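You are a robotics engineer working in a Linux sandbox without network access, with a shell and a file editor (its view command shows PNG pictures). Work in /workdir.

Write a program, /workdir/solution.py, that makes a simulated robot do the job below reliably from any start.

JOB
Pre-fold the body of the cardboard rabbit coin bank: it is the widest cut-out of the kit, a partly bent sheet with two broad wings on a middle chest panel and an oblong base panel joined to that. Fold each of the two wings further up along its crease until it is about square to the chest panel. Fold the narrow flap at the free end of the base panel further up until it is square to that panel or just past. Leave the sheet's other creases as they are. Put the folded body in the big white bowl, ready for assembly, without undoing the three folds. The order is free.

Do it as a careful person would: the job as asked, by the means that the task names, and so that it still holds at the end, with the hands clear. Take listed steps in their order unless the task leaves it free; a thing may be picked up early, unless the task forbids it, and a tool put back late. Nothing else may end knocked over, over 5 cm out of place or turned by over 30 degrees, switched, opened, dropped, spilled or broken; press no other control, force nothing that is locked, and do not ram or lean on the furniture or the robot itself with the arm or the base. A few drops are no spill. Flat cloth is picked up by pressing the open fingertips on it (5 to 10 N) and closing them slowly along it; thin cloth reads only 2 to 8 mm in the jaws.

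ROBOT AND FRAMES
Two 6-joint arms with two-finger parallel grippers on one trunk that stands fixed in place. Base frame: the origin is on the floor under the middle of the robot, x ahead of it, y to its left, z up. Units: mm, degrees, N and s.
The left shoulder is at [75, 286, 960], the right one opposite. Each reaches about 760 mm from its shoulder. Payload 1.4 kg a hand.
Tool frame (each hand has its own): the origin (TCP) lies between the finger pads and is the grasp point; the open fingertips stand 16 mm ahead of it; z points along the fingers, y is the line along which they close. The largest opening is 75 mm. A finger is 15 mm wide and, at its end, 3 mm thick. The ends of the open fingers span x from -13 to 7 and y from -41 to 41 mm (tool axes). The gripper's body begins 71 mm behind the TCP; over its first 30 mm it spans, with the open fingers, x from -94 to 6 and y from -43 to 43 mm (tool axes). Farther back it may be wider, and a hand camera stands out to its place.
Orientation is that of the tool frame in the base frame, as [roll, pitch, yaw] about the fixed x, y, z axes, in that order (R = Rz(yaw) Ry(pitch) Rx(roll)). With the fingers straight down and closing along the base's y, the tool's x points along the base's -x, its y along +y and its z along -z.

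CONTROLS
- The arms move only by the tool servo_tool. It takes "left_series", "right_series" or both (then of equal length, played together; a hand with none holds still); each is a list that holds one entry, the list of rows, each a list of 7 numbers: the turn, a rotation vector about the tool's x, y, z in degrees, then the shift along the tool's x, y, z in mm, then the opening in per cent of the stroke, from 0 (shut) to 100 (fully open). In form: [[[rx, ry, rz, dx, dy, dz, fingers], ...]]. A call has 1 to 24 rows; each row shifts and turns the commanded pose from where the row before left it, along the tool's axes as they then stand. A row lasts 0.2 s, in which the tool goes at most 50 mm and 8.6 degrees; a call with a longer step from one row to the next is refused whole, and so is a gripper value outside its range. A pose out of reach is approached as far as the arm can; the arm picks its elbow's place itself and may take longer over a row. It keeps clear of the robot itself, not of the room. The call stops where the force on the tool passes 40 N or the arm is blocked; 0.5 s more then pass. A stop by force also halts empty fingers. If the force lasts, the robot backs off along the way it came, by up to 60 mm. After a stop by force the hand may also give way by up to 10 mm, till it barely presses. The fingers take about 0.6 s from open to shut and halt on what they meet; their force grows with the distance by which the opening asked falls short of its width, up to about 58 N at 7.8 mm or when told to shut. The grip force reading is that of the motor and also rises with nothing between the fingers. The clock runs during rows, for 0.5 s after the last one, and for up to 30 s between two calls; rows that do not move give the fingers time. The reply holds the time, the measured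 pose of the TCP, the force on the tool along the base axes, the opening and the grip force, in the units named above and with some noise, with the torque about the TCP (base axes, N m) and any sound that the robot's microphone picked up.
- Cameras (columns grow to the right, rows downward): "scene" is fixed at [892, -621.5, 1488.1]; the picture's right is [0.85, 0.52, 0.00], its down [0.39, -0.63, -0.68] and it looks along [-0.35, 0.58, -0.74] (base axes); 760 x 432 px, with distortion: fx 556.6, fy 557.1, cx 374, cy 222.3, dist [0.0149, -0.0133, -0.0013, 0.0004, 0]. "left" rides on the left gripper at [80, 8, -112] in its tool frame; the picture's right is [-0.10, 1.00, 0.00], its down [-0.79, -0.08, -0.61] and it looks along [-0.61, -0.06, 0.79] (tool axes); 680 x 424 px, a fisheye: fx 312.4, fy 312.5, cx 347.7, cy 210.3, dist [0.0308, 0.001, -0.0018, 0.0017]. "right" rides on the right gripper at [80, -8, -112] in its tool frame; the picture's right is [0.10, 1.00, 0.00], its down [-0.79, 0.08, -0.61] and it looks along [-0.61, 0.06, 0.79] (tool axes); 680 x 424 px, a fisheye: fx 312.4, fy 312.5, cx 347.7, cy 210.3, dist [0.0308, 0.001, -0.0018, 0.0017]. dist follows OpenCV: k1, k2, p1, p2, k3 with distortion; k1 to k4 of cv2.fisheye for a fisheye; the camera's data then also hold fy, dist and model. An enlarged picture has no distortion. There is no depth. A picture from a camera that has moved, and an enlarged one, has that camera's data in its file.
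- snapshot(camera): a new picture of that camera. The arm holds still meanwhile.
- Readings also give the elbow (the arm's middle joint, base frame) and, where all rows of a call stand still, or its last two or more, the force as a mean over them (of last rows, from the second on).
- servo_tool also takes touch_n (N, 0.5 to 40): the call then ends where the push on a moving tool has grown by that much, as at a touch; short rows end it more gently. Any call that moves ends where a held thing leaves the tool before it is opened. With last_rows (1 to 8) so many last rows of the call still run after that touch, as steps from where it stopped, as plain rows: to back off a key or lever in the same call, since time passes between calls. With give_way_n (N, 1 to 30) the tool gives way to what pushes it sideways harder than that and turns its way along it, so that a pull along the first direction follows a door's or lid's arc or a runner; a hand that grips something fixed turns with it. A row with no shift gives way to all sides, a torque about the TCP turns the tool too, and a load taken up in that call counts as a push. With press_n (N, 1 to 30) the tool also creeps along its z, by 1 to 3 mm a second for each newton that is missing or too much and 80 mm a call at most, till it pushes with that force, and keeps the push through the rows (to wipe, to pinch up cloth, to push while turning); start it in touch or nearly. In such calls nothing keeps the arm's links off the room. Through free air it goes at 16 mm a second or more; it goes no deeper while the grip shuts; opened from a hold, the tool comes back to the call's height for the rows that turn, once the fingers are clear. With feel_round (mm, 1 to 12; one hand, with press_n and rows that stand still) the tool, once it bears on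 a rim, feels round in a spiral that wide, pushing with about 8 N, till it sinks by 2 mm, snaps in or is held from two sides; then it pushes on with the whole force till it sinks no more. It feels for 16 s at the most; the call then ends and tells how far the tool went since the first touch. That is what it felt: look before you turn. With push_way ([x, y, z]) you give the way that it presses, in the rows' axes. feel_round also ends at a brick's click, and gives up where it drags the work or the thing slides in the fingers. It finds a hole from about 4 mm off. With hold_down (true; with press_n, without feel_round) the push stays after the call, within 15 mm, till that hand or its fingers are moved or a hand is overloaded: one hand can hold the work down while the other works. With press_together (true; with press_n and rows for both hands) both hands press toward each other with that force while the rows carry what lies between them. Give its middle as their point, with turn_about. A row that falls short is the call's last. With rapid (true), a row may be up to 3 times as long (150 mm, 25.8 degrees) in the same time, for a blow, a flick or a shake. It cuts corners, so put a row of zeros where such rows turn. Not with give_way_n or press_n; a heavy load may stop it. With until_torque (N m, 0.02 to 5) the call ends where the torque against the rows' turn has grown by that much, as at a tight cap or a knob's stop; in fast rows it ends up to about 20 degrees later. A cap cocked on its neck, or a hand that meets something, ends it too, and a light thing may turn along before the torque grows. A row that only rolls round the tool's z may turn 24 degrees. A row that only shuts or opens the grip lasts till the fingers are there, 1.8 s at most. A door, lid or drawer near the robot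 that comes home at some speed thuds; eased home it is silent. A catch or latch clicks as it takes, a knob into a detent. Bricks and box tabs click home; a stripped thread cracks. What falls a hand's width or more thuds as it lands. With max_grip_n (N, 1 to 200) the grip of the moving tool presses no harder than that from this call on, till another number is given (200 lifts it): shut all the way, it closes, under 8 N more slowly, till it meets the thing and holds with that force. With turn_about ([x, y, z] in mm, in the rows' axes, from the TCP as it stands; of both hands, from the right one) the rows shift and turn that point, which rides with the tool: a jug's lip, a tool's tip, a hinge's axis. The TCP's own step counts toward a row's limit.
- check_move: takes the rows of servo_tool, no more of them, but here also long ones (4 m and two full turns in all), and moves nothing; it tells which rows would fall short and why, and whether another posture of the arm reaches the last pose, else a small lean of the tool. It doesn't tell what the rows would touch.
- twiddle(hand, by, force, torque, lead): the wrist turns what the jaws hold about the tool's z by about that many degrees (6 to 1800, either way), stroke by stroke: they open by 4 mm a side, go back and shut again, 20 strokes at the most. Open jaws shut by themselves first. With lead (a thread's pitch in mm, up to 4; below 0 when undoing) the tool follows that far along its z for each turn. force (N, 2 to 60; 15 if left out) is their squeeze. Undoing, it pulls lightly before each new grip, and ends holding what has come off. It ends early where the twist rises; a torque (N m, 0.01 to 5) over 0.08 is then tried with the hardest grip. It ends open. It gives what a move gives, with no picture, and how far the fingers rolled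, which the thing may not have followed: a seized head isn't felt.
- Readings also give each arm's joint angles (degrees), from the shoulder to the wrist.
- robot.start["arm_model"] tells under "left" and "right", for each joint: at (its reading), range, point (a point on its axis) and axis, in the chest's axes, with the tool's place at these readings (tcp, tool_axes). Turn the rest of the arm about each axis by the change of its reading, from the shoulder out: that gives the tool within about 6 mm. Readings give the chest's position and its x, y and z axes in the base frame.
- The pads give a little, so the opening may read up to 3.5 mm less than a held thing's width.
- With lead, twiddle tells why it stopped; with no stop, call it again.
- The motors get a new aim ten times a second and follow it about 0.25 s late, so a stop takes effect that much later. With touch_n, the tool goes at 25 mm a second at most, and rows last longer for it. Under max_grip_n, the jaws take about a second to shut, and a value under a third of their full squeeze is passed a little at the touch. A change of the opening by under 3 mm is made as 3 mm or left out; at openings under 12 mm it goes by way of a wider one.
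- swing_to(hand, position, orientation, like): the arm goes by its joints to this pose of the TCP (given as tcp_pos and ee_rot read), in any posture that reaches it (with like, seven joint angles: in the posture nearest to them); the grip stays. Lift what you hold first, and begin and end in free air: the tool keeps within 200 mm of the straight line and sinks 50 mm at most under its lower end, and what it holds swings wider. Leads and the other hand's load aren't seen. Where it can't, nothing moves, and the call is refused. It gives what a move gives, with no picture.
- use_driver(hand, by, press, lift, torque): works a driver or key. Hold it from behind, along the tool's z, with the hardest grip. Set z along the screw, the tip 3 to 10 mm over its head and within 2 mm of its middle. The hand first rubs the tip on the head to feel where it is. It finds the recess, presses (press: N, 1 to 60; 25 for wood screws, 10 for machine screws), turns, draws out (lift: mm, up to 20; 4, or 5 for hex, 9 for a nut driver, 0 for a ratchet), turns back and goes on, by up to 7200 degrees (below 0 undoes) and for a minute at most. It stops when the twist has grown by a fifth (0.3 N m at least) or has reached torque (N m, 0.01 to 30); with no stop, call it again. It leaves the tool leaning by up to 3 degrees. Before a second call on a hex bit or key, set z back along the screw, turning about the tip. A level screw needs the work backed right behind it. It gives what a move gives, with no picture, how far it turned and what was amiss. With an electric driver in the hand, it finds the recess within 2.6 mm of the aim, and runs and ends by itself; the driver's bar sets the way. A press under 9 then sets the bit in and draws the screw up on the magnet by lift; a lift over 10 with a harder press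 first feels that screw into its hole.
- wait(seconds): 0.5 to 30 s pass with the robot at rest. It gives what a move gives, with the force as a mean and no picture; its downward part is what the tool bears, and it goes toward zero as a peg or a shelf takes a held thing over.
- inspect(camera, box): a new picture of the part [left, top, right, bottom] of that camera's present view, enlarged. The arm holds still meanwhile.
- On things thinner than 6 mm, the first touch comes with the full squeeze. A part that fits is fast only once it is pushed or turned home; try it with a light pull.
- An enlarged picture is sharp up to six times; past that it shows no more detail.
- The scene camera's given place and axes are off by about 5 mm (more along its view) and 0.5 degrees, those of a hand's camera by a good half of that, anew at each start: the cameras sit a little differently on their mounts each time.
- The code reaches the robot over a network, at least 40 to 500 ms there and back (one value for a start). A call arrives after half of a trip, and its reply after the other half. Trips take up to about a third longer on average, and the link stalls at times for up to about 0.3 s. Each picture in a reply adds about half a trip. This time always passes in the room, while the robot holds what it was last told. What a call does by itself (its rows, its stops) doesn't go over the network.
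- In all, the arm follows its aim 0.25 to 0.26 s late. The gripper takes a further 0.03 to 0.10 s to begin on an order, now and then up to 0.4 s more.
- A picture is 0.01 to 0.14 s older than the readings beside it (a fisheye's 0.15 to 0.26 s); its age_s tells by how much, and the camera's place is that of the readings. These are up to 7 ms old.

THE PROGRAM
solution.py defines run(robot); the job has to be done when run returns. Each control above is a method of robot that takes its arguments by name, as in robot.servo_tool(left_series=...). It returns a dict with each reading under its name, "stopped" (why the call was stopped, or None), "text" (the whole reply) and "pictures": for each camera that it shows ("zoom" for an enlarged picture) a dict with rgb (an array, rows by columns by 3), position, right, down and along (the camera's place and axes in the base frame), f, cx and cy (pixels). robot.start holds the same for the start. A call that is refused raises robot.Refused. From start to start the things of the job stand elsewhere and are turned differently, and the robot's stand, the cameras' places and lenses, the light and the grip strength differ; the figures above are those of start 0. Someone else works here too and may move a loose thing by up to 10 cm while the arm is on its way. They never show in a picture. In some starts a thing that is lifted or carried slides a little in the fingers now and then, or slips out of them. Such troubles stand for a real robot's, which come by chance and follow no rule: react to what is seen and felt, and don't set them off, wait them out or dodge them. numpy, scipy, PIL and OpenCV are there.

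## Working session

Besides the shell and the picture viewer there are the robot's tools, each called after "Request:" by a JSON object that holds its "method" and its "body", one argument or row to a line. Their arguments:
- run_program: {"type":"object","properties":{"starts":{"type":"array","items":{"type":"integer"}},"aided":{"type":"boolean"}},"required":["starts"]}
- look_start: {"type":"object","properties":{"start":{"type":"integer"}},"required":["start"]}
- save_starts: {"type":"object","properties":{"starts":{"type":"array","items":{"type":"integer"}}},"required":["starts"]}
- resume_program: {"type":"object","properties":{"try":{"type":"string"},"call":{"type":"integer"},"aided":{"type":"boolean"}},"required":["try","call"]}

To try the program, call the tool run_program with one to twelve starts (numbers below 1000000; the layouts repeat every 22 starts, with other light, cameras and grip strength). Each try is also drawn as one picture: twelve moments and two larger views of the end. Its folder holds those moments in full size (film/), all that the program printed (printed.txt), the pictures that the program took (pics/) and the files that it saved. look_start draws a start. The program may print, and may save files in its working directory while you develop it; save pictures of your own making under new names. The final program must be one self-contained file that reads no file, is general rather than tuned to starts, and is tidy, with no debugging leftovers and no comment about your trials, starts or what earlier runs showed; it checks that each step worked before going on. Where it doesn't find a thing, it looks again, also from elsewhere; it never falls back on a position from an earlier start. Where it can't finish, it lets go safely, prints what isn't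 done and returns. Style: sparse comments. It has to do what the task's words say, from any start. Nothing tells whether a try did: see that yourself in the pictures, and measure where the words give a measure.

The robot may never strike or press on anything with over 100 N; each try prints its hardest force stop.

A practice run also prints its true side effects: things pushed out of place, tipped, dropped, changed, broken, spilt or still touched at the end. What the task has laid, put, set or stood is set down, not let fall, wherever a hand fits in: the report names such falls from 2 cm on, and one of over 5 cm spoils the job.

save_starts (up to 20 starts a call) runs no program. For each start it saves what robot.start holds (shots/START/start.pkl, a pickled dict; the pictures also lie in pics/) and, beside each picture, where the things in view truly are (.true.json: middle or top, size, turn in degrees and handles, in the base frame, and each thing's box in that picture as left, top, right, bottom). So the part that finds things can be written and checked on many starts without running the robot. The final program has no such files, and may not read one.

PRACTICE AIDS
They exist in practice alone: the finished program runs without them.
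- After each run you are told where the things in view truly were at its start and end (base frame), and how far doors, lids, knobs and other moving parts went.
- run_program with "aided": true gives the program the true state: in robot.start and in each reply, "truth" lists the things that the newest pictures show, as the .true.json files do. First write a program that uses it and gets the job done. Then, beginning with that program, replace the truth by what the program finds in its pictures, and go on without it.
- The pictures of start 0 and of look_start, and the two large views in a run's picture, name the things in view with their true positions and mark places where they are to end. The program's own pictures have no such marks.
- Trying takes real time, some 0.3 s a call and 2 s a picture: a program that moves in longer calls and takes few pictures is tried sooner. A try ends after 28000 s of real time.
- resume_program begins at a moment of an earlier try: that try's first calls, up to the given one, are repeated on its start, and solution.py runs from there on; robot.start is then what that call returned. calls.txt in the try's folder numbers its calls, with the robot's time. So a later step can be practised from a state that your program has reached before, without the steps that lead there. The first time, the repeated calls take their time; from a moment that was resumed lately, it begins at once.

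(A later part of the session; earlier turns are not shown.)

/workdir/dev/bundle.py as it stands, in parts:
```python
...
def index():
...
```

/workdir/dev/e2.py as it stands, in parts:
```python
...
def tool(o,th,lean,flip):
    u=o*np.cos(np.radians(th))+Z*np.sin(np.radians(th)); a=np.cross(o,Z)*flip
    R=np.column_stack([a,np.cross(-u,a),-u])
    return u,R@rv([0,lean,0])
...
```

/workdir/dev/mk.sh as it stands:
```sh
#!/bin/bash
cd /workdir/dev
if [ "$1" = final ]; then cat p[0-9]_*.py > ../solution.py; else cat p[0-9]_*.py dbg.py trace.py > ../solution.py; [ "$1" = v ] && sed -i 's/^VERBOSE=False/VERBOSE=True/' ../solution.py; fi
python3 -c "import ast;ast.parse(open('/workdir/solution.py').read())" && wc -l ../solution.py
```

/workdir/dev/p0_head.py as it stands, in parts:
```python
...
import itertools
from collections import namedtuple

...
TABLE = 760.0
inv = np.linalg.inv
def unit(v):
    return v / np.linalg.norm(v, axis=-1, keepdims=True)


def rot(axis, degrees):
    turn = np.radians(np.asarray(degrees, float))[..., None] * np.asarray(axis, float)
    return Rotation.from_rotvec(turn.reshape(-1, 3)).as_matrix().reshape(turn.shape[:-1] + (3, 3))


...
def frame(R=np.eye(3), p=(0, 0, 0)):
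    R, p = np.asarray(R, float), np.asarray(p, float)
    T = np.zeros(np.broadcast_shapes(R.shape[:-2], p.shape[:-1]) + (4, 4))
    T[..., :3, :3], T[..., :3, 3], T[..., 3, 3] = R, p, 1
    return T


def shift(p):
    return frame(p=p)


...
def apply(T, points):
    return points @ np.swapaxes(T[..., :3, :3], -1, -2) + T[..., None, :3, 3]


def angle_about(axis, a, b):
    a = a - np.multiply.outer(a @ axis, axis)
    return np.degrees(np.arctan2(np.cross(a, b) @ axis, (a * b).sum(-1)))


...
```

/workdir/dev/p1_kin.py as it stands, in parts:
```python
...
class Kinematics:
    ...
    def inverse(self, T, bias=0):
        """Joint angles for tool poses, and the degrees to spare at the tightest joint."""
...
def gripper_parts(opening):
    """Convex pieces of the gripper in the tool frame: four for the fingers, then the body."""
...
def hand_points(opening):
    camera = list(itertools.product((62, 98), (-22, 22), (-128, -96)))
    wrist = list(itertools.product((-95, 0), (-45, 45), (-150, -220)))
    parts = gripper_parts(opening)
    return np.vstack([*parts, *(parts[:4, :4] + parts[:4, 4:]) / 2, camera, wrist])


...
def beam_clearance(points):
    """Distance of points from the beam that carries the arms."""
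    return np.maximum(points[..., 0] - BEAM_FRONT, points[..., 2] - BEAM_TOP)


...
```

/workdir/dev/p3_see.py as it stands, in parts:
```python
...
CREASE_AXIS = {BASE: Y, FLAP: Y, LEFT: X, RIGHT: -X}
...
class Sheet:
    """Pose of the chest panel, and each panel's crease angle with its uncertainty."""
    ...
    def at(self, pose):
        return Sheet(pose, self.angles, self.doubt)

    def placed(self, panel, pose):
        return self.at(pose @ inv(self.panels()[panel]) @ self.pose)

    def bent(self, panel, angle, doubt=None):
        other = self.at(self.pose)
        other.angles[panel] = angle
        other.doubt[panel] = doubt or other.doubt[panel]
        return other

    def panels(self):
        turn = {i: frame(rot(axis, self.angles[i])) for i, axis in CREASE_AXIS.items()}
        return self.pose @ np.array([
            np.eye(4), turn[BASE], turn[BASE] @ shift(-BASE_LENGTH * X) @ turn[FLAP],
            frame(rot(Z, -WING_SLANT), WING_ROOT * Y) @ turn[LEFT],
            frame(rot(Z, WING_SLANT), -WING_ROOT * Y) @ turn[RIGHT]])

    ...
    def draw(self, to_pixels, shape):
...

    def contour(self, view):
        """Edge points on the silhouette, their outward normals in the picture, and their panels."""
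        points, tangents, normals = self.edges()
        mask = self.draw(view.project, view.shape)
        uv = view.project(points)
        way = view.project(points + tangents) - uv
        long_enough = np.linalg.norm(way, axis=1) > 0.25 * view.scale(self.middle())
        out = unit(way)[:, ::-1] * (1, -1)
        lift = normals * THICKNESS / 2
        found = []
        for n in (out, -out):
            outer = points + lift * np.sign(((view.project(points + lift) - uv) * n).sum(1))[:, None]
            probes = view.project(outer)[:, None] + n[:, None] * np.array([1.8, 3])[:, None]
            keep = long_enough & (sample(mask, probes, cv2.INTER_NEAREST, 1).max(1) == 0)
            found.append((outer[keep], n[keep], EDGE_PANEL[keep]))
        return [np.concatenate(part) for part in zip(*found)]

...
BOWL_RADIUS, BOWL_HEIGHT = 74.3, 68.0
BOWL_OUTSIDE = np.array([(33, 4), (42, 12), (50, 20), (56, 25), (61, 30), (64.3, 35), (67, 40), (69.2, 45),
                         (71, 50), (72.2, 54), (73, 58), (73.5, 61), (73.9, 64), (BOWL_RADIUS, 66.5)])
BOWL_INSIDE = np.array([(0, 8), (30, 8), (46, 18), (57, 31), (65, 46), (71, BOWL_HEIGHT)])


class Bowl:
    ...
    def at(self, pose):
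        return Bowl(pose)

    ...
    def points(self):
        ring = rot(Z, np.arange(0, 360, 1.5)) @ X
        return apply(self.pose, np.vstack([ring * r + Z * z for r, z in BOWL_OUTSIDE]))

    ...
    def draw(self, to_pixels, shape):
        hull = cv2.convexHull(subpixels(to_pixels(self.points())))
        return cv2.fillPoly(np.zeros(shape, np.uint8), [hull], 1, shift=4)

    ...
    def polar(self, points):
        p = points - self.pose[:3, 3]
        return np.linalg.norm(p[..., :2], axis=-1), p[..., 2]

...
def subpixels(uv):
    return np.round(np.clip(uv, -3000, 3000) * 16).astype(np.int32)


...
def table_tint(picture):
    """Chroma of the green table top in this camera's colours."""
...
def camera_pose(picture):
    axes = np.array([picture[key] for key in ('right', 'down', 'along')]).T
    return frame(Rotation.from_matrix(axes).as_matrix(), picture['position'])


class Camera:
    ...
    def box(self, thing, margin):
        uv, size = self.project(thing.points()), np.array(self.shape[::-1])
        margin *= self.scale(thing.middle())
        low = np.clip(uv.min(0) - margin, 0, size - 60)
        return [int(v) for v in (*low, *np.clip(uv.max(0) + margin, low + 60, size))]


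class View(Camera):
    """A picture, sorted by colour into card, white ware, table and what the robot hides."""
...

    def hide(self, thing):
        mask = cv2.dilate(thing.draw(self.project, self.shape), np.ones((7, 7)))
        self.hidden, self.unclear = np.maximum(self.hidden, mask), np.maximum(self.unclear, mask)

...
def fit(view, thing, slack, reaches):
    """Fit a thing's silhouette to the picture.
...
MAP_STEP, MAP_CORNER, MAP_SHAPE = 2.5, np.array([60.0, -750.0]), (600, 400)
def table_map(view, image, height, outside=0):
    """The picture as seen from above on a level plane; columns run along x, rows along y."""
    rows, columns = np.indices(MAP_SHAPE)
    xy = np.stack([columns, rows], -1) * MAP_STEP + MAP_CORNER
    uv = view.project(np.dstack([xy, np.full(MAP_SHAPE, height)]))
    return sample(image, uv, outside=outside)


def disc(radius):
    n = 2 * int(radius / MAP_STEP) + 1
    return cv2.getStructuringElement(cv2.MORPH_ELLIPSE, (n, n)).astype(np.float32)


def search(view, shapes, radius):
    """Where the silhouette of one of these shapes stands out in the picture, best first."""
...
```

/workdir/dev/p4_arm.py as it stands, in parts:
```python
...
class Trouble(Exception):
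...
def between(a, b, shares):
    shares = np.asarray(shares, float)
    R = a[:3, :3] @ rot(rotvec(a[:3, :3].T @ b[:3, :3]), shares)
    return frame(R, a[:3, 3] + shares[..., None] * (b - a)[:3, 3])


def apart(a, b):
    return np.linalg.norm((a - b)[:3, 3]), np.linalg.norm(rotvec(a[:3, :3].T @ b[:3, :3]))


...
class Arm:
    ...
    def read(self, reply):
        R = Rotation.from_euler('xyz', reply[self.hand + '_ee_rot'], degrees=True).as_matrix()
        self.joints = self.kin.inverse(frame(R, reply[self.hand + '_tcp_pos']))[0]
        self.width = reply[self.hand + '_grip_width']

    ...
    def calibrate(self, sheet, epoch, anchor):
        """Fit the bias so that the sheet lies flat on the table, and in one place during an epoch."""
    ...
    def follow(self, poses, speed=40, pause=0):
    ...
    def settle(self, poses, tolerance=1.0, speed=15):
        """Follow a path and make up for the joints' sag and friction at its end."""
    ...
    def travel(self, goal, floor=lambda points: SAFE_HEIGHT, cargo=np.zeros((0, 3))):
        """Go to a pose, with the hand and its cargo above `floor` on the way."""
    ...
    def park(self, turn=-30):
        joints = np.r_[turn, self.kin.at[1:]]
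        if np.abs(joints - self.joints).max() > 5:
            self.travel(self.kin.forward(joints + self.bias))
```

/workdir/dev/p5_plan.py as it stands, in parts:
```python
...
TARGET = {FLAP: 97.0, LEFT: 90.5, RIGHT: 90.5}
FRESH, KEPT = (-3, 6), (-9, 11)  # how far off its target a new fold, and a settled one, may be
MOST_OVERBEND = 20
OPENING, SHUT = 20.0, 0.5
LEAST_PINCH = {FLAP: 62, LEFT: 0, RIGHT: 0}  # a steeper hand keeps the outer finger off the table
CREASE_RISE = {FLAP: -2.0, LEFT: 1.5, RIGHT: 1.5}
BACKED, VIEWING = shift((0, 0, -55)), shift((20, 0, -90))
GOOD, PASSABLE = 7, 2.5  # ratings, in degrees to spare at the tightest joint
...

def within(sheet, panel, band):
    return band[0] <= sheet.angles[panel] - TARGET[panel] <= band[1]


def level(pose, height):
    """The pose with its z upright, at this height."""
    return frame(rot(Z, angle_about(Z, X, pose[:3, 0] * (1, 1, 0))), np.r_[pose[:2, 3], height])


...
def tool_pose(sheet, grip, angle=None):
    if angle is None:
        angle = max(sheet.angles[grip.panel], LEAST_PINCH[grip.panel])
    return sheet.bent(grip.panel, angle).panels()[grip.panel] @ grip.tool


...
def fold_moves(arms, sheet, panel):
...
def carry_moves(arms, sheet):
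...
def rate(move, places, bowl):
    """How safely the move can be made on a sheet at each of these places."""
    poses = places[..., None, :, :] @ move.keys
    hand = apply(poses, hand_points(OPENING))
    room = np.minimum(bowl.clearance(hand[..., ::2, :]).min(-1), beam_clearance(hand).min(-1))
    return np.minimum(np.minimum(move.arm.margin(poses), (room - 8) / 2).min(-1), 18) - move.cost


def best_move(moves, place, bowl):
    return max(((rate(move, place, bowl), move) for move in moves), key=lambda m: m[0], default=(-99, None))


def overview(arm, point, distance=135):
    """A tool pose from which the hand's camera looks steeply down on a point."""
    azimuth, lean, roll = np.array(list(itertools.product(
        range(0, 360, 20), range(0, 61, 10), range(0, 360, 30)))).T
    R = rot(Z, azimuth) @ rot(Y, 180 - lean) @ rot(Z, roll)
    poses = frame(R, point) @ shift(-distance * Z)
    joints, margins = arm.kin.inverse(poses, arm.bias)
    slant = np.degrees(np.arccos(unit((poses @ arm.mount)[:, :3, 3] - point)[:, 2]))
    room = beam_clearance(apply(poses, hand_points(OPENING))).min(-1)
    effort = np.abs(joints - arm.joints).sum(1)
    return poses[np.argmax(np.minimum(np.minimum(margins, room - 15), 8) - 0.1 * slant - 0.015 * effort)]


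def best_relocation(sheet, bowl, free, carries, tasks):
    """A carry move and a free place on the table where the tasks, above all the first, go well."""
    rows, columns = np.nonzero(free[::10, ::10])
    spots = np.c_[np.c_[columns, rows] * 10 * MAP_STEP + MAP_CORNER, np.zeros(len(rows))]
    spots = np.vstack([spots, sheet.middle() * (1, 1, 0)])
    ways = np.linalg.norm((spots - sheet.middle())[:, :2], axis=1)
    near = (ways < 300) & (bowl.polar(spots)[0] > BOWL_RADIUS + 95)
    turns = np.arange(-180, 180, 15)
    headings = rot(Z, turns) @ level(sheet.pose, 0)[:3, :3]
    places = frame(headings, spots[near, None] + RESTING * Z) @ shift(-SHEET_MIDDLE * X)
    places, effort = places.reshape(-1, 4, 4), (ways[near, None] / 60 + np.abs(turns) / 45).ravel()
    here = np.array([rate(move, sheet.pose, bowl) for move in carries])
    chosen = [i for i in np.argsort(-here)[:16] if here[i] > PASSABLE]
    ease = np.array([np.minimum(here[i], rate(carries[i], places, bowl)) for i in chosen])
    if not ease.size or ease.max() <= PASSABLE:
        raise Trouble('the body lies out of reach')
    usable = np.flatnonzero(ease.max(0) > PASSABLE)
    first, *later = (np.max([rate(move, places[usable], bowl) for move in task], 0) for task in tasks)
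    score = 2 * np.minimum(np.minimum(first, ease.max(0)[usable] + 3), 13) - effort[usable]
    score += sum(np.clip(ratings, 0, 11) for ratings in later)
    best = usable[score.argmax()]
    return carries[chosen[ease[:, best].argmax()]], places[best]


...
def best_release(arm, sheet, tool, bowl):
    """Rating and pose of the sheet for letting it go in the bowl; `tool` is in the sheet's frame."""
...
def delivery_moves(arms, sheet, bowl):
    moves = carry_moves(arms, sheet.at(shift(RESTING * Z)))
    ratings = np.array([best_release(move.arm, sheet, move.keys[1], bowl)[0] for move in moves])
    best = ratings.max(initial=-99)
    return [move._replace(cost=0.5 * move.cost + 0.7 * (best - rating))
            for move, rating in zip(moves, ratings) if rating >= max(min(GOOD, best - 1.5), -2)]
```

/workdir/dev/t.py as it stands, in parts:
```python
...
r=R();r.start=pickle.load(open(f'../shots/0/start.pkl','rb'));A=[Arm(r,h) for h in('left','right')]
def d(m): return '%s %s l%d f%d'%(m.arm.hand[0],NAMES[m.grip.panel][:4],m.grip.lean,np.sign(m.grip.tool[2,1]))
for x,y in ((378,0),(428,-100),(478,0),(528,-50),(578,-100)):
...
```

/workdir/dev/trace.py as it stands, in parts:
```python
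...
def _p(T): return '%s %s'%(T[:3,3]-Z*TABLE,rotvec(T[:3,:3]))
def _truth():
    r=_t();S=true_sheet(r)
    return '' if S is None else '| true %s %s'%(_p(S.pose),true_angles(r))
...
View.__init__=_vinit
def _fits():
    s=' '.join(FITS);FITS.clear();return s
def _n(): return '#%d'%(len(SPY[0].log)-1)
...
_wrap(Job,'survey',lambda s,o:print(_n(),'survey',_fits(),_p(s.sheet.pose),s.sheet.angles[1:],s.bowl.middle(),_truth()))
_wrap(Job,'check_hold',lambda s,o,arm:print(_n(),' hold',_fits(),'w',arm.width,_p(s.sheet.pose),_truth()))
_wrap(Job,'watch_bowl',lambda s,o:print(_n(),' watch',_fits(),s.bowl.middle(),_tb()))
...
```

```bash
cd /workdir/dev; python3 - <<'E'
import re
s=open('p5_plan.py').read()
s=s.replace("""FRESH, KEPT = (-3, 6), (-9, 11)  # how far off its target a new fold, and a settled one, may be
""","""FRESH = {FLAP: (93.5, 102), LEFT: (87.5, 95), RIGHT: (87.5, 95)}
KEPT = {FLAP: (90, 106), LEFT: (80, 98), RIGHT: (80, 98)}  # the card creeps back by a few degrees
""")
s=s.replace("""def within(sheet, panel, band):
    return band[0] <= sheet.angles[panel] - TARGET[panel] <= band[1]
""","""def within(sheet, panel, bands):
    return bands[panel][0] <= sheet.angles[panel] <= bands[panel][1]
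""")
old=s[s.index("def overview("):s.index("def best_relocation")]
s=s.replace(old,'''def overview(arm, point, distances=(135, 170, 210)):
    """A tool pose from which the hand's camera looks steeply down on a point."""
    azimuth, lean, roll, distance = np.array(list(itertools.product(
        range(0, 360, 20), range(0, 61, 10), range(0, 360, 30), distances))).T
    R = rot(Z, azimuth) @ rot(Y, 180 - lean) @ rot(Z, roll)
    poses = frame(R, point) @ shift(-distance[:, None] * Z)
    joints, margins = arm.kin.inverse(poses, arm.bias)
    slant = np.degrees(np.arccos(unit((poses @ arm.mount)[:, :3, 3] - point)[:, 2]))
    hand = apply(poses, hand_points(OPENING))
    room = np.minimum(beam_clearance(hand) - 15, hand[..., 2] - SAFE_HEIGHT).min(-1)
    effort = 0.1 * slant + 0.015 * np.abs(joints - arm.joints).sum(1) + 0.03 * distance
    return poses[np.argmax(np.minimum(np.minimum(margins, room), 8) - effort)]


''')
open('p5_plan.py','w').write(s)

s=open('p3_see.py').read()
s=s.replace('''    def hide(self, thing):
        mask = cv2.dilate(thing.draw(self.project, self.shape), np.ones((7, 7)))
''','''    def hide(self, draw):
        mask = cv2.dilate(draw(self.project, self.shape), np.ones((7, 7)))
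''')
s=s.replace('''    def contour(self, view):
        points = self.points()
''','''    def draw_near_wall(self, to_pixels, shape):
        rim = self.points()[-len(RING):]
        return cv2.fillPoly(self.draw(to_pixels, shape), [subpixels(to_pixels(rim))], 0, shift=4)

    def contour(self, view):
        points = self.points()
''')
s=s.replace('''        ring = rot(Z, np.arange(0, 360, 1.5)) @ X
        return apply(self.pose, np.vstack([ring * r + Z * z for r, z in BOWL_OUTSIDE]))''','''        return apply(self.pose, np.vstack([RING * r + Z * z for r, z in BOWL_OUTSIDE]))''')
s=s.replace('''(71, BOWL_HEIGHT)])
''','''(71, BOWL_HEIGHT)])
RING = rot(Z, np.arange(0, 360, 1.5)) @ X
''')
open('p3_see.py','w').write(s)
E
cat > p6_job.py <<'E'


# ---------------------------------------------------------------- the job

# Slack of a fit: mm along the table, mm in height, degrees of tilt, degrees of turn.
ON_TABLE, ROUGHLY, IN_HAND, LOOSE = (15, 6, 0.7, 10), (15, 15, 5, 10), (5, 5, 8, 8), (15, 15, 15, 15)
HOLDING = 0.15  # least opening that the fingers read with card between them
Hold = namedtuple('Hold', 'panel in_tool origin')


def best_fit(view, guesses, slack, least, reaches=(10, 5, 2.5)):
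    fits = [fit(view, guess, slack, reaches) for guess in guesses]
    fits = [(share, thing) for thing, share, length in fits if share >= least and length >= 100]
    return max(fits, key=lambda f: f[0], default=(0, None))[1]


def nudged(thing, step):
    return [thing.at(shift((x, y, 0)) @ thing.pose) for x, y in itertools.product((0, -step, step), repeat=2)]


def slipped(sheet, panel, tool):
    """Ways in which a sheet held by this panel may have shifted or sagged."""
    wing = sheet.panels()[panel]
    for sag, turn, slide in itertools.product((0, 20, 40), (0, -15, 15, -30, 30), (0, 10)):
        yield sheet.bent(panel, sheet.angles[panel] - sag).placed(
            panel, tool @ frame(rot(Y, turn), slide * Z) @ inv(tool) @ wing)


def grounded(camera, thing, height):
    """The thing moved along the line of sight and levelled, so that it stands at this height."""
    ray = thing.middle() - camera.origin
    thing = thing.at(level(thing.pose, height))
    middle = camera.origin + ray * (thing.middle()[2] - camera.origin[2]) / ray[2]
    return thing.at(shift(middle - thing.middle()) @ thing.pose)


def find_sheet(view, sheet, slack):
    shapes = [sheet.at(frame(rot(Z, turn), RESTING * Z)) for turn in range(0, 360, 15)]
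    return best_fit(view, search(view, shapes, 60)[:4], slack, 0.62)


def find_bowl(view, slack):
    return best_fit(view, search(view, [Bowl(shift(TABLE * Z))], BOWL_RADIUS)[:3], slack, 0.5)


class Job:
    def __init__(self, robot):
        self.robot = robot
        self.arms = [Arm(robot, hand) for hand in ('left', 'right')]
        self.picture = robot.start['pictures']['scene']
        self.camera, self.tint = Camera(self.picture, camera_pose(self.picture)), table_tint(self.picture)
        self.sheet, self.bowl, self.bare = Sheet(np.eye(4)), None, np.zeros(MAP_SHAPE, np.float32)
        self.lost, self.just_moved, self.delivered = True, False, False
        self.epoch, self.anchor, self.informed = 0, None, set()
        self.move, self.hold, self.failures = None, None, Counter()
        self.overbend = {FLAP: 1.5, LEFT: 7.0, RIGHT: 7.0}
        self.folded = set()

    # ---- looking

    def scene(self, thing=None, border=20):
        if thing is None:
            picture = self.robot.snapshot(camera='scene')['pictures']['scene']
        else:
            picture = self.robot.inspect(camera='scene', box=self.camera.box(thing, border))['pictures']['zoom']
        hands = [part for arm in self.arms for part in apply(arm.pose, gripper_parts(arm.width))]
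        return View(picture, camera_pose(picture), self.tint, hands)

    def survey(self):
        view = self.scene()
        sheet, bowl = find_sheet(view, self.sheet, ON_TABLE), find_bowl(view, ON_TABLE)
        if sheet is None or bowl is None:
            raise Trouble('not found')
        self.bare = np.maximum(self.bare, table_map(view, np.maximum(view.table, cv2.dilate(
            sheet.draw(view.project, view.shape), np.ones((9, 9)))), TABLE))
        self.sheet = best_fit(self.scene(sheet), [self.sheet.at(sheet.pose)], ON_TABLE, 0.7) or sheet
        self.bowl = best_fit(self.scene(bowl), [bowl], ON_TABLE, 0.5) or bowl
        self.sheet, self.bowl = grounded(view, self.sheet, RESTING), grounded(view, self.bowl, TABLE)
        self.disturbed(self.sheet.pose)
        self.lost, self.informed = False, set()

    def disturbed(self, anchor=None):
        self.epoch, self.anchor = self.epoch + 1, anchor

    def free_table(self):
        bare = cv2.morphologyEx((self.bare > 0.5).astype(np.uint8), cv2.MORPH_CLOSE, np.ones((2, 2)))
        return cv2.filter2D(1.0 - bare, -1, disc(90)) < 12

    def look(self, arm):
        """Measure the sheet on the table with a hand's camera; returns how far it was from its known place."""
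        known, found = self.sheet, None
        known.doubt = np.maximum(known.doubt, 1.0)
        if arm.sightings:
            view = arm.view(known)
            found = best_fit(view, [known], ROUGHLY, 0.8) or best_fit(view, nudged(known, 12), ROUGHLY, 0.8)
        if found is None:
            view = arm.view()
            rough = find_sheet(view, known, ROUGHLY) or best_fit(view, nudged(known, 15), ROUGHLY, 0.62)
            found = rough and best_fit(arm.view(rough), [known.at(rough.pose)], ROUGHLY, 0.7)
        if found is None:
            self.lost = True
            raise Trouble('the body is not where it was')
        if apart(found.pose, known.pose)[0] > (20 if arm.sightings else 45):
            self.disturbed()
        self.sheet = arm.calibrate(found, self.epoch, self.anchor)
        self.informed.add(arm)
        return apart(self.sheet.pose, known.pose)[0]

    def check_hold(self, arm):
        """Make sure that the sheet is still in the fingers and folded, and measure how it sits there."""
        if arm.width < HOLDING:
            raise Trouble('the body has slipped out')
        panel = self.hold.panel
        known = self.sheet.at(arm.pose @ self.hold.in_tool)
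        known.doubt = np.maximum(known.doubt, 1.0 + 3 * (np.arange(5) == panel))
        found = (best_fit(arm.view(known), [known], IN_HAND, 0.85)
                 or best_fit(arm.view(known, 45), slipped(known, panel, arm.pose), IN_HAND, 0.6))
        if found is None:
            raise Trouble('the body is not seen in the fingers')
        wing = found.panels()[panel][:3, :3]
        clamped = arm.pose[:3, 1] * np.sign(arm.pose[:3, 1] @ wing[:, 2])
        found.angles[panel] += angle_about(wing @ CREASE_AXIS[panel], wing[:, 2], clamped)
        self.sheet, self.hold = found, self.hold._replace(in_tool=inv(arm.pose) @ found.pose)
        if not all(within(found, fold, KEPT) for fold in self.folded):
            raise Trouble('a fold has opened on the way')

    def watch_bowl(self):
        """Follow the bowl with the scene camera, in case it has been moved."""
        bowl = best_fit(self.scene(self.bowl), [self.bowl], ON_TABLE, 0.6) or find_bowl(self.scene(), ON_TABLE)
        if bowl:
            self.bowl = grounded(self.camera, bowl, TABLE)

    def sight_bowl(self, arm):
        """Measure the bowl under the held sheet; returns how far it was from its known place."""
        view, known = arm.view(self.bowl), self.bowl
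        view.hide(self.sheet.draw)
        bowl = best_fit(view, nudged(known, 18), (15, 4, 1.5, 1), 0.45)
        if bowl is None:
            return None
        self.bowl = bowl.upright()
        return self.bowl.middle() - known.middle()

    # ---- handling

    def approach(self, move, angle=None):
        """Bring the hand over the sheet and look."""
        arm = move.arm
        for other in self.arms:
            if other is not arm:
                other.park()
        self.move, arm.opening = move, OPENING
        if arm not in self.informed:
            arm.travel(overview(arm, self.sheet.middle()))
            self.look(arm)
        for _ in range(3):
            if rate(move, self.sheet.pose, self.bowl) < PASSABLE - 2:
                raise Trouble('the body lies elsewhere than planned')
            arm.travel(tool_pose(self.sheet, move.grip, angle) @ VIEWING)
            if self.look(arm) < 20:
                return
        raise Trouble('the body keeps moving')

    def pinch(self, move):
        arm, grip = move.arm, move.grip
        arm.settle(between(arm.pose, tool_pose(self.sheet, grip) @ BACKED, np.linspace(0.2, 1, 5)), 2.5, 25)
        if self.look(arm) > 20:
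            raise Trouble('the body has been moved')
        pose = tool_pose(self.sheet, grip)
        if apart(arm.pose, pose @ BACKED)[0] > 6:
            arm.settle([pose @ BACKED], 2.5)
        arm.settle(between(pose @ BACKED, pose, np.linspace(0.1, 1, 7)))
        for _ in range(2):
            if self.look(arm) > 9:
                raise Trouble('the body has shifted')
            pose = tool_pose(self.sheet, grip)
            miss = apart(arm.pose, pose)[0]
            if miss > 1.2:
                arm.settle([pose])
            if miss < 3:
                break
        self.disturbed()
        arm.grip(SHUT)

    def withdraw(self, arm):
        self.hold = None
        arm.grip(OPENING)
        arm.follow(between(arm.pose, arm.pose @ BACKED, np.linspace(0.2, 1, 5)), 15)

    def bend(self, move, way):
        """Roll the pinched panel about its crease, past its target by what it will spring back."""
        arm, grip, panel = move.arm, move.grip, move.grip.panel
        sheet, peak = self.sheet, TARGET[panel] + way * self.overbend[panel]
        start, rest = max(sheet.angles[panel], LEAST_PINCH[panel]), peak - way * max(self.overbend[panel], 6)

        def roll(a, b):
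            angles = np.linspace(a, b, int(abs(b - a) / 4) + 2)[1:]
            return [shift(CREASE_RISE[panel] * Z) @ tool_pose(sheet, grip, angle) for angle in angles]

        self.sheet = sheet.bent(panel, rest, 10)
        arm.settle(roll(start, peak - 5 * way), 2)
        arm.settle(roll(peak - 5 * way, peak))
        arm.follow(roll(peak, rest), 15)

    def fold(self, move):
        arm, grip, panel = move.arm, move.grip, move.grip.panel
        upright = TARGET[panel] + MOST_OVERBEND
        self.approach(move, upright)
        for _ in range(4):
            if within(self.sheet, panel, FRESH):
                break
            way = np.sign(TARGET[panel] - self.sheet.angles[panel])
            self.pinch(move)
            self.bend(move, way)
            self.withdraw(arm)
            lookout = tool_pose(self.sheet, grip, upright) @ VIEWING
            arm.follow(between(arm.pose, lookout, np.linspace(0.25, 1, 4)), pause=2)
            self.look(arm)
            short = way * (TARGET[panel] - self.sheet.angles[panel])
            if short < 28:
                self.overbend[panel] = np.clip(self.overbend[panel] + min(0.9 * short, 10), 0, MOST_OVERBEND)
        if not within(self.sheet, panel, KEPT):
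            raise Trouble(f'the {NAMES[panel]} does not stay up')
        self.folded.add(panel)

    def floor(self, points):
        near = self.bowl.polar(points)[0] < BOWL_RADIUS + 35
        return TABLE + 15 + BOWL_HEIGHT * near

    def pick_up(self, move):
        arm = move.arm
        self.approach(move)
        self.pinch(move)
        if arm.width < HOLDING:
            raise Trouble(f'the fingers have missed the {NAMES[move.grip.panel]}')
        self.hold = Hold(move.grip.panel, inv(arm.pose) @ self.sheet.pose, self.sheet)
        arm.settle([shift(z * Z) @ arm.pose for z in (5, 10, 16)], 4)
        self.check_hold(arm)

    def carry(self, arm, place):
        arm.travel(place @ inv(self.hold.in_tool), self.floor, self.sheet.at(self.hold.in_tool).points())

    def lower(self, arm, place, heights, speed=15):
        arm.settle([shift(z * Z) @ place @ inv(self.hold.in_tool) for z in heights], speed=speed)
        self.sheet = self.sheet.at(place)

    def relocate(self, tasks):
        move, place = best_relocation(self.sheet, self.bowl, self.free_table(),
                                      self.discounted(carry_moves(self.arms, self.sheet)), tasks)
        arm = move.arm
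        self.pick_up(move)
        self.carry(arm, shift(16 * Z) @ place)
        self.check_hold(arm)
        self.lower(arm, place, (11, 6, 2))
        self.withdraw(arm)
        self.look(arm)

    def deliver(self, move):
        arm = move.arm
        self.pick_up(move)
        for _ in range(3):
            self.watch_bowl()
            rating, place = best_release(arm, self.sheet, inv(self.hold.in_tool), self.bowl)
            if rating < 0:
                raise Trouble('the bowl is out of reach with this grip')
            self.carry(arm, shift(45 * Z) @ place)
            self.check_hold(arm)
            offset = self.sight_bowl(arm)
            if offset is not None:
                break
        else:
            raise Trouble('the bowl is not in sight')
        place = shift(offset) @ place
        self.lower(arm, place, (45, 35, 25))
        self.check_hold(arm)
        offset = self.sight_bowl(arm)
        if offset is not None:
            place = shift(offset) @ place
        self.lower(arm, place, (25, 16, 8, 0), 10)
        self.hold, self.lost = None, True
        arm.grip(OPENING + 6)
        arm.follow([shift(z * Z) @ arm.pose for z in (10, 20, 35, 55)], 15, pause=2)
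        self.check_delivery(arm)

    def check_delivery(self, arm):
        known = self.sheet.at(shift(-12 * Z) @ self.sheet.pose).bent(BASE, 11, 4)
        known.doubt = np.maximum(known.doubt, 2.0)
        view = arm.view(known, 30)
        view.hide(self.bowl.draw_near_wall)
        found = best_fit(view, nudged(known, 8), LOOSE, 0.6)
        if found:
            self.sheet = found
        arm.park()
        self.delivered = True

    def let_go(self):
        """After a trouble: put back what is held, and take the hand away."""
        if self.move is None:
            return
        arm, hold = self.move.arm, self.hold
        if hold and arm.width >= HOLDING:
            try:
                place = self.sheet.placed(hold.panel, hold.origin.panels()[hold.panel]).pose
                self.carry(arm, shift(16 * Z) @ place)
                self.lower(arm, place, (11, 6, 2))
            except (Trouble, self.robot.Refused) as trouble:
                print(trouble)
        if hold:
            self.lost, self.sheet.doubt = True, np.maximum(self.sheet.doubt, 5)
        self.withdraw(arm)
        self.move = None
        arm.park()

    # ---- choosing

    def discounted(self, moves):
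        return [move._replace(cost=move.cost + 2 * self.failures[kind(move)]) for move in moves]

    def next_step(self):
        if self.lost:
            self.survey()
        else:
            self.watch_bowl()
        self.folded = {panel for panel in self.folded if within(self.sheet, panel, KEPT)}
        unfolded = [panel for panel in TARGET if panel not in self.folded]
        tasks, sheet = [], self.sheet
        for panel in unfolded:
            tasks.append(self.discounted(fold_moves(self.arms, sheet, panel)))
            sheet = sheet.bent(panel, TARGET[panel])
        tasks.append(self.discounted(delivery_moves(self.arms, sheet, self.bowl)))
        rating, move = best_move(tasks[0], self.sheet.pose, self.bowl)
        self.just_moved = rating < (PASSABLE if self.just_moved else GOOD)
        if self.just_moved:
            self.relocate([task for task in tasks if task])
        elif unfolded:
            self.fold(move)
        else:
            self.deliver(move)


def kind(move):
    return move.arm.hand, move.grip.panel, move.grip.lean, move.grip.flip


def run(robot):
    job, troubles = Job(robot), 0
    for _ in range(30):
        try:
            job.next_step()
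        except (Trouble, robot.Refused) as trouble:
            print(trouble)
            troubles += 1
            if job.move:
                job.failures[kind(job.move)] += 1
            job.let_go()
        if job.delivered or troubles > 3:
            break
E
sed -i 's/^from collections import namedtuple/from collections import Counter, namedtuple/' p0_head.py
python3 - <<'E'
s=open('/workdir/dev/trace.py').read()
s=s.replace("np.sign(m.grip.tool[2,1]))","m.grip.flip)")
s=s.replace("'w',arm.width,_p(s.sheet.pose),_truth()))","'w',arm.width,_p(s.sheet.pose),s.sheet.angles[1:],_truth()))\n_wrap(Job,'check_delivery',lambda s,o,arm:print(_n(),' final',_fits(),_p(s.sheet.pose),s.sheet.angles[1:],_truth()))\n_wrap(Job,'let_go',before=lambda s:print(_n(),' let_go',_fits(),_truth()))")
s=s.replace("""def _fits():
    s=' '.join(FITS);FITS.clear();return s""","""def _fits():
    s=' '.join(FITS) if len(FITS)<4 else '%s (%d best %s) %s'%(FITS[0],len(FITS),max(FITS),FITS[-1]);FITS.clear();return s""")
open('/workdir/dev/trace.py','w').write(s)
E
sed -i "s/np.sign(m.grip.tool\[2,1\])/m.grip.flip/" t.py
./mk.sh; python3 t.py
```

```text
1338 ../solution.py
378 0 [20, 16, 14, 39] ['-18 r end  l15 f1', '15 l left l-15 f-1', '0 r righ l-30 f1', '16 r left l-30 f-1'] 0.3
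   -> l left l-30 f-1 16 16 [ 27.7 -22.5] -30 ['12 r end  l-15 f-1', '15 l left l-30 f-1', '15 r righ l-30 f1', '16 r righ l-30 f1'] 1.0
   release 11.5 [ 1.   0.6 46.6] [ 3.  -9.5 -0.7]
   over left 21.0 3.0   over right 21.0 3.0
428 -100 [20, 16, 14, 18] ['-22 r end  l15 f1', '-1 l left l-30 f-1', '0 r righ l-30 f1', '17 r left l-40 f-1'] 0.3
   -> l left l-30 f-1 16 16 [-22.3  52.5] -30 ['14 r end  l-15 f-1', '15 l left l-30 f-1', '15 r righ l-30 f1', '16 r righ l-30 f1'] 0.8
   release 11.5 [ 1.1 -0.4 46.6] [ -1.3 -10.2 -50.6]
   over left 11.0 11.0   over right 11.0 3.0
478 0 [20, 16, 14, 12] ['-66 l end  l15 f-1', '14 l left l-30 f-1', '0 r righ l-30 f1', '15 r righ l-48 f1'] 0.3
   -> l left l-15 f-1 16 17 [-72.3  47.5] 30 ['14 l end  l-15 f1', '15 l left l-30 f-1', '12 r righ l-30 f1', '15 r righ l-48 f1'] 0.8
   release 11.5 [ 1.2  0.2 46.6] [  1.3  -9.9 -20.6]
   over left 13.0 3.0   over right 13.0 3.0
528 -50 [20, 16, 14, 8] ['-97 r end  l15 f1', '-23 l left l-30 f-1', '0 r righ l-30 f1', '15 r left l-55 f-1'] 0.3
   -> l left l-40 f-1 16 16 [-122.3  -47.5] -30 ['11 r end  l-15 f-1', '10 l left l-30 f-1', '15 r righ l-15 f1', '11 r left l-48 f-1'] 0.8
   release 8.6 [ 7.5  2.6 46.3] [  2.7 -20.5  50.9]
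   over left 11.0 20.0   over right 11.0 11.0
578 -100 [20, 16, 14, 3] ['-134 r end  l15 f1', '-83 l left l-30 f-1', '0 r righ l-30 f1', '16 r left l-55 f-1'] 0.3
   -> r righ l-40 f1 8 11 [-120.5   54.3] -60 ['13 r end  l-15 f-1', '-120 l left l15 f1', '10 l righ l-30 f1', '4 r left l-55 f1'] 0.8
   release 6.0 [10.8  1.2 48.7] [  14.5   -3.2 -170.1]
   over left 8.0 27.0   over right 15.0 11.0
```

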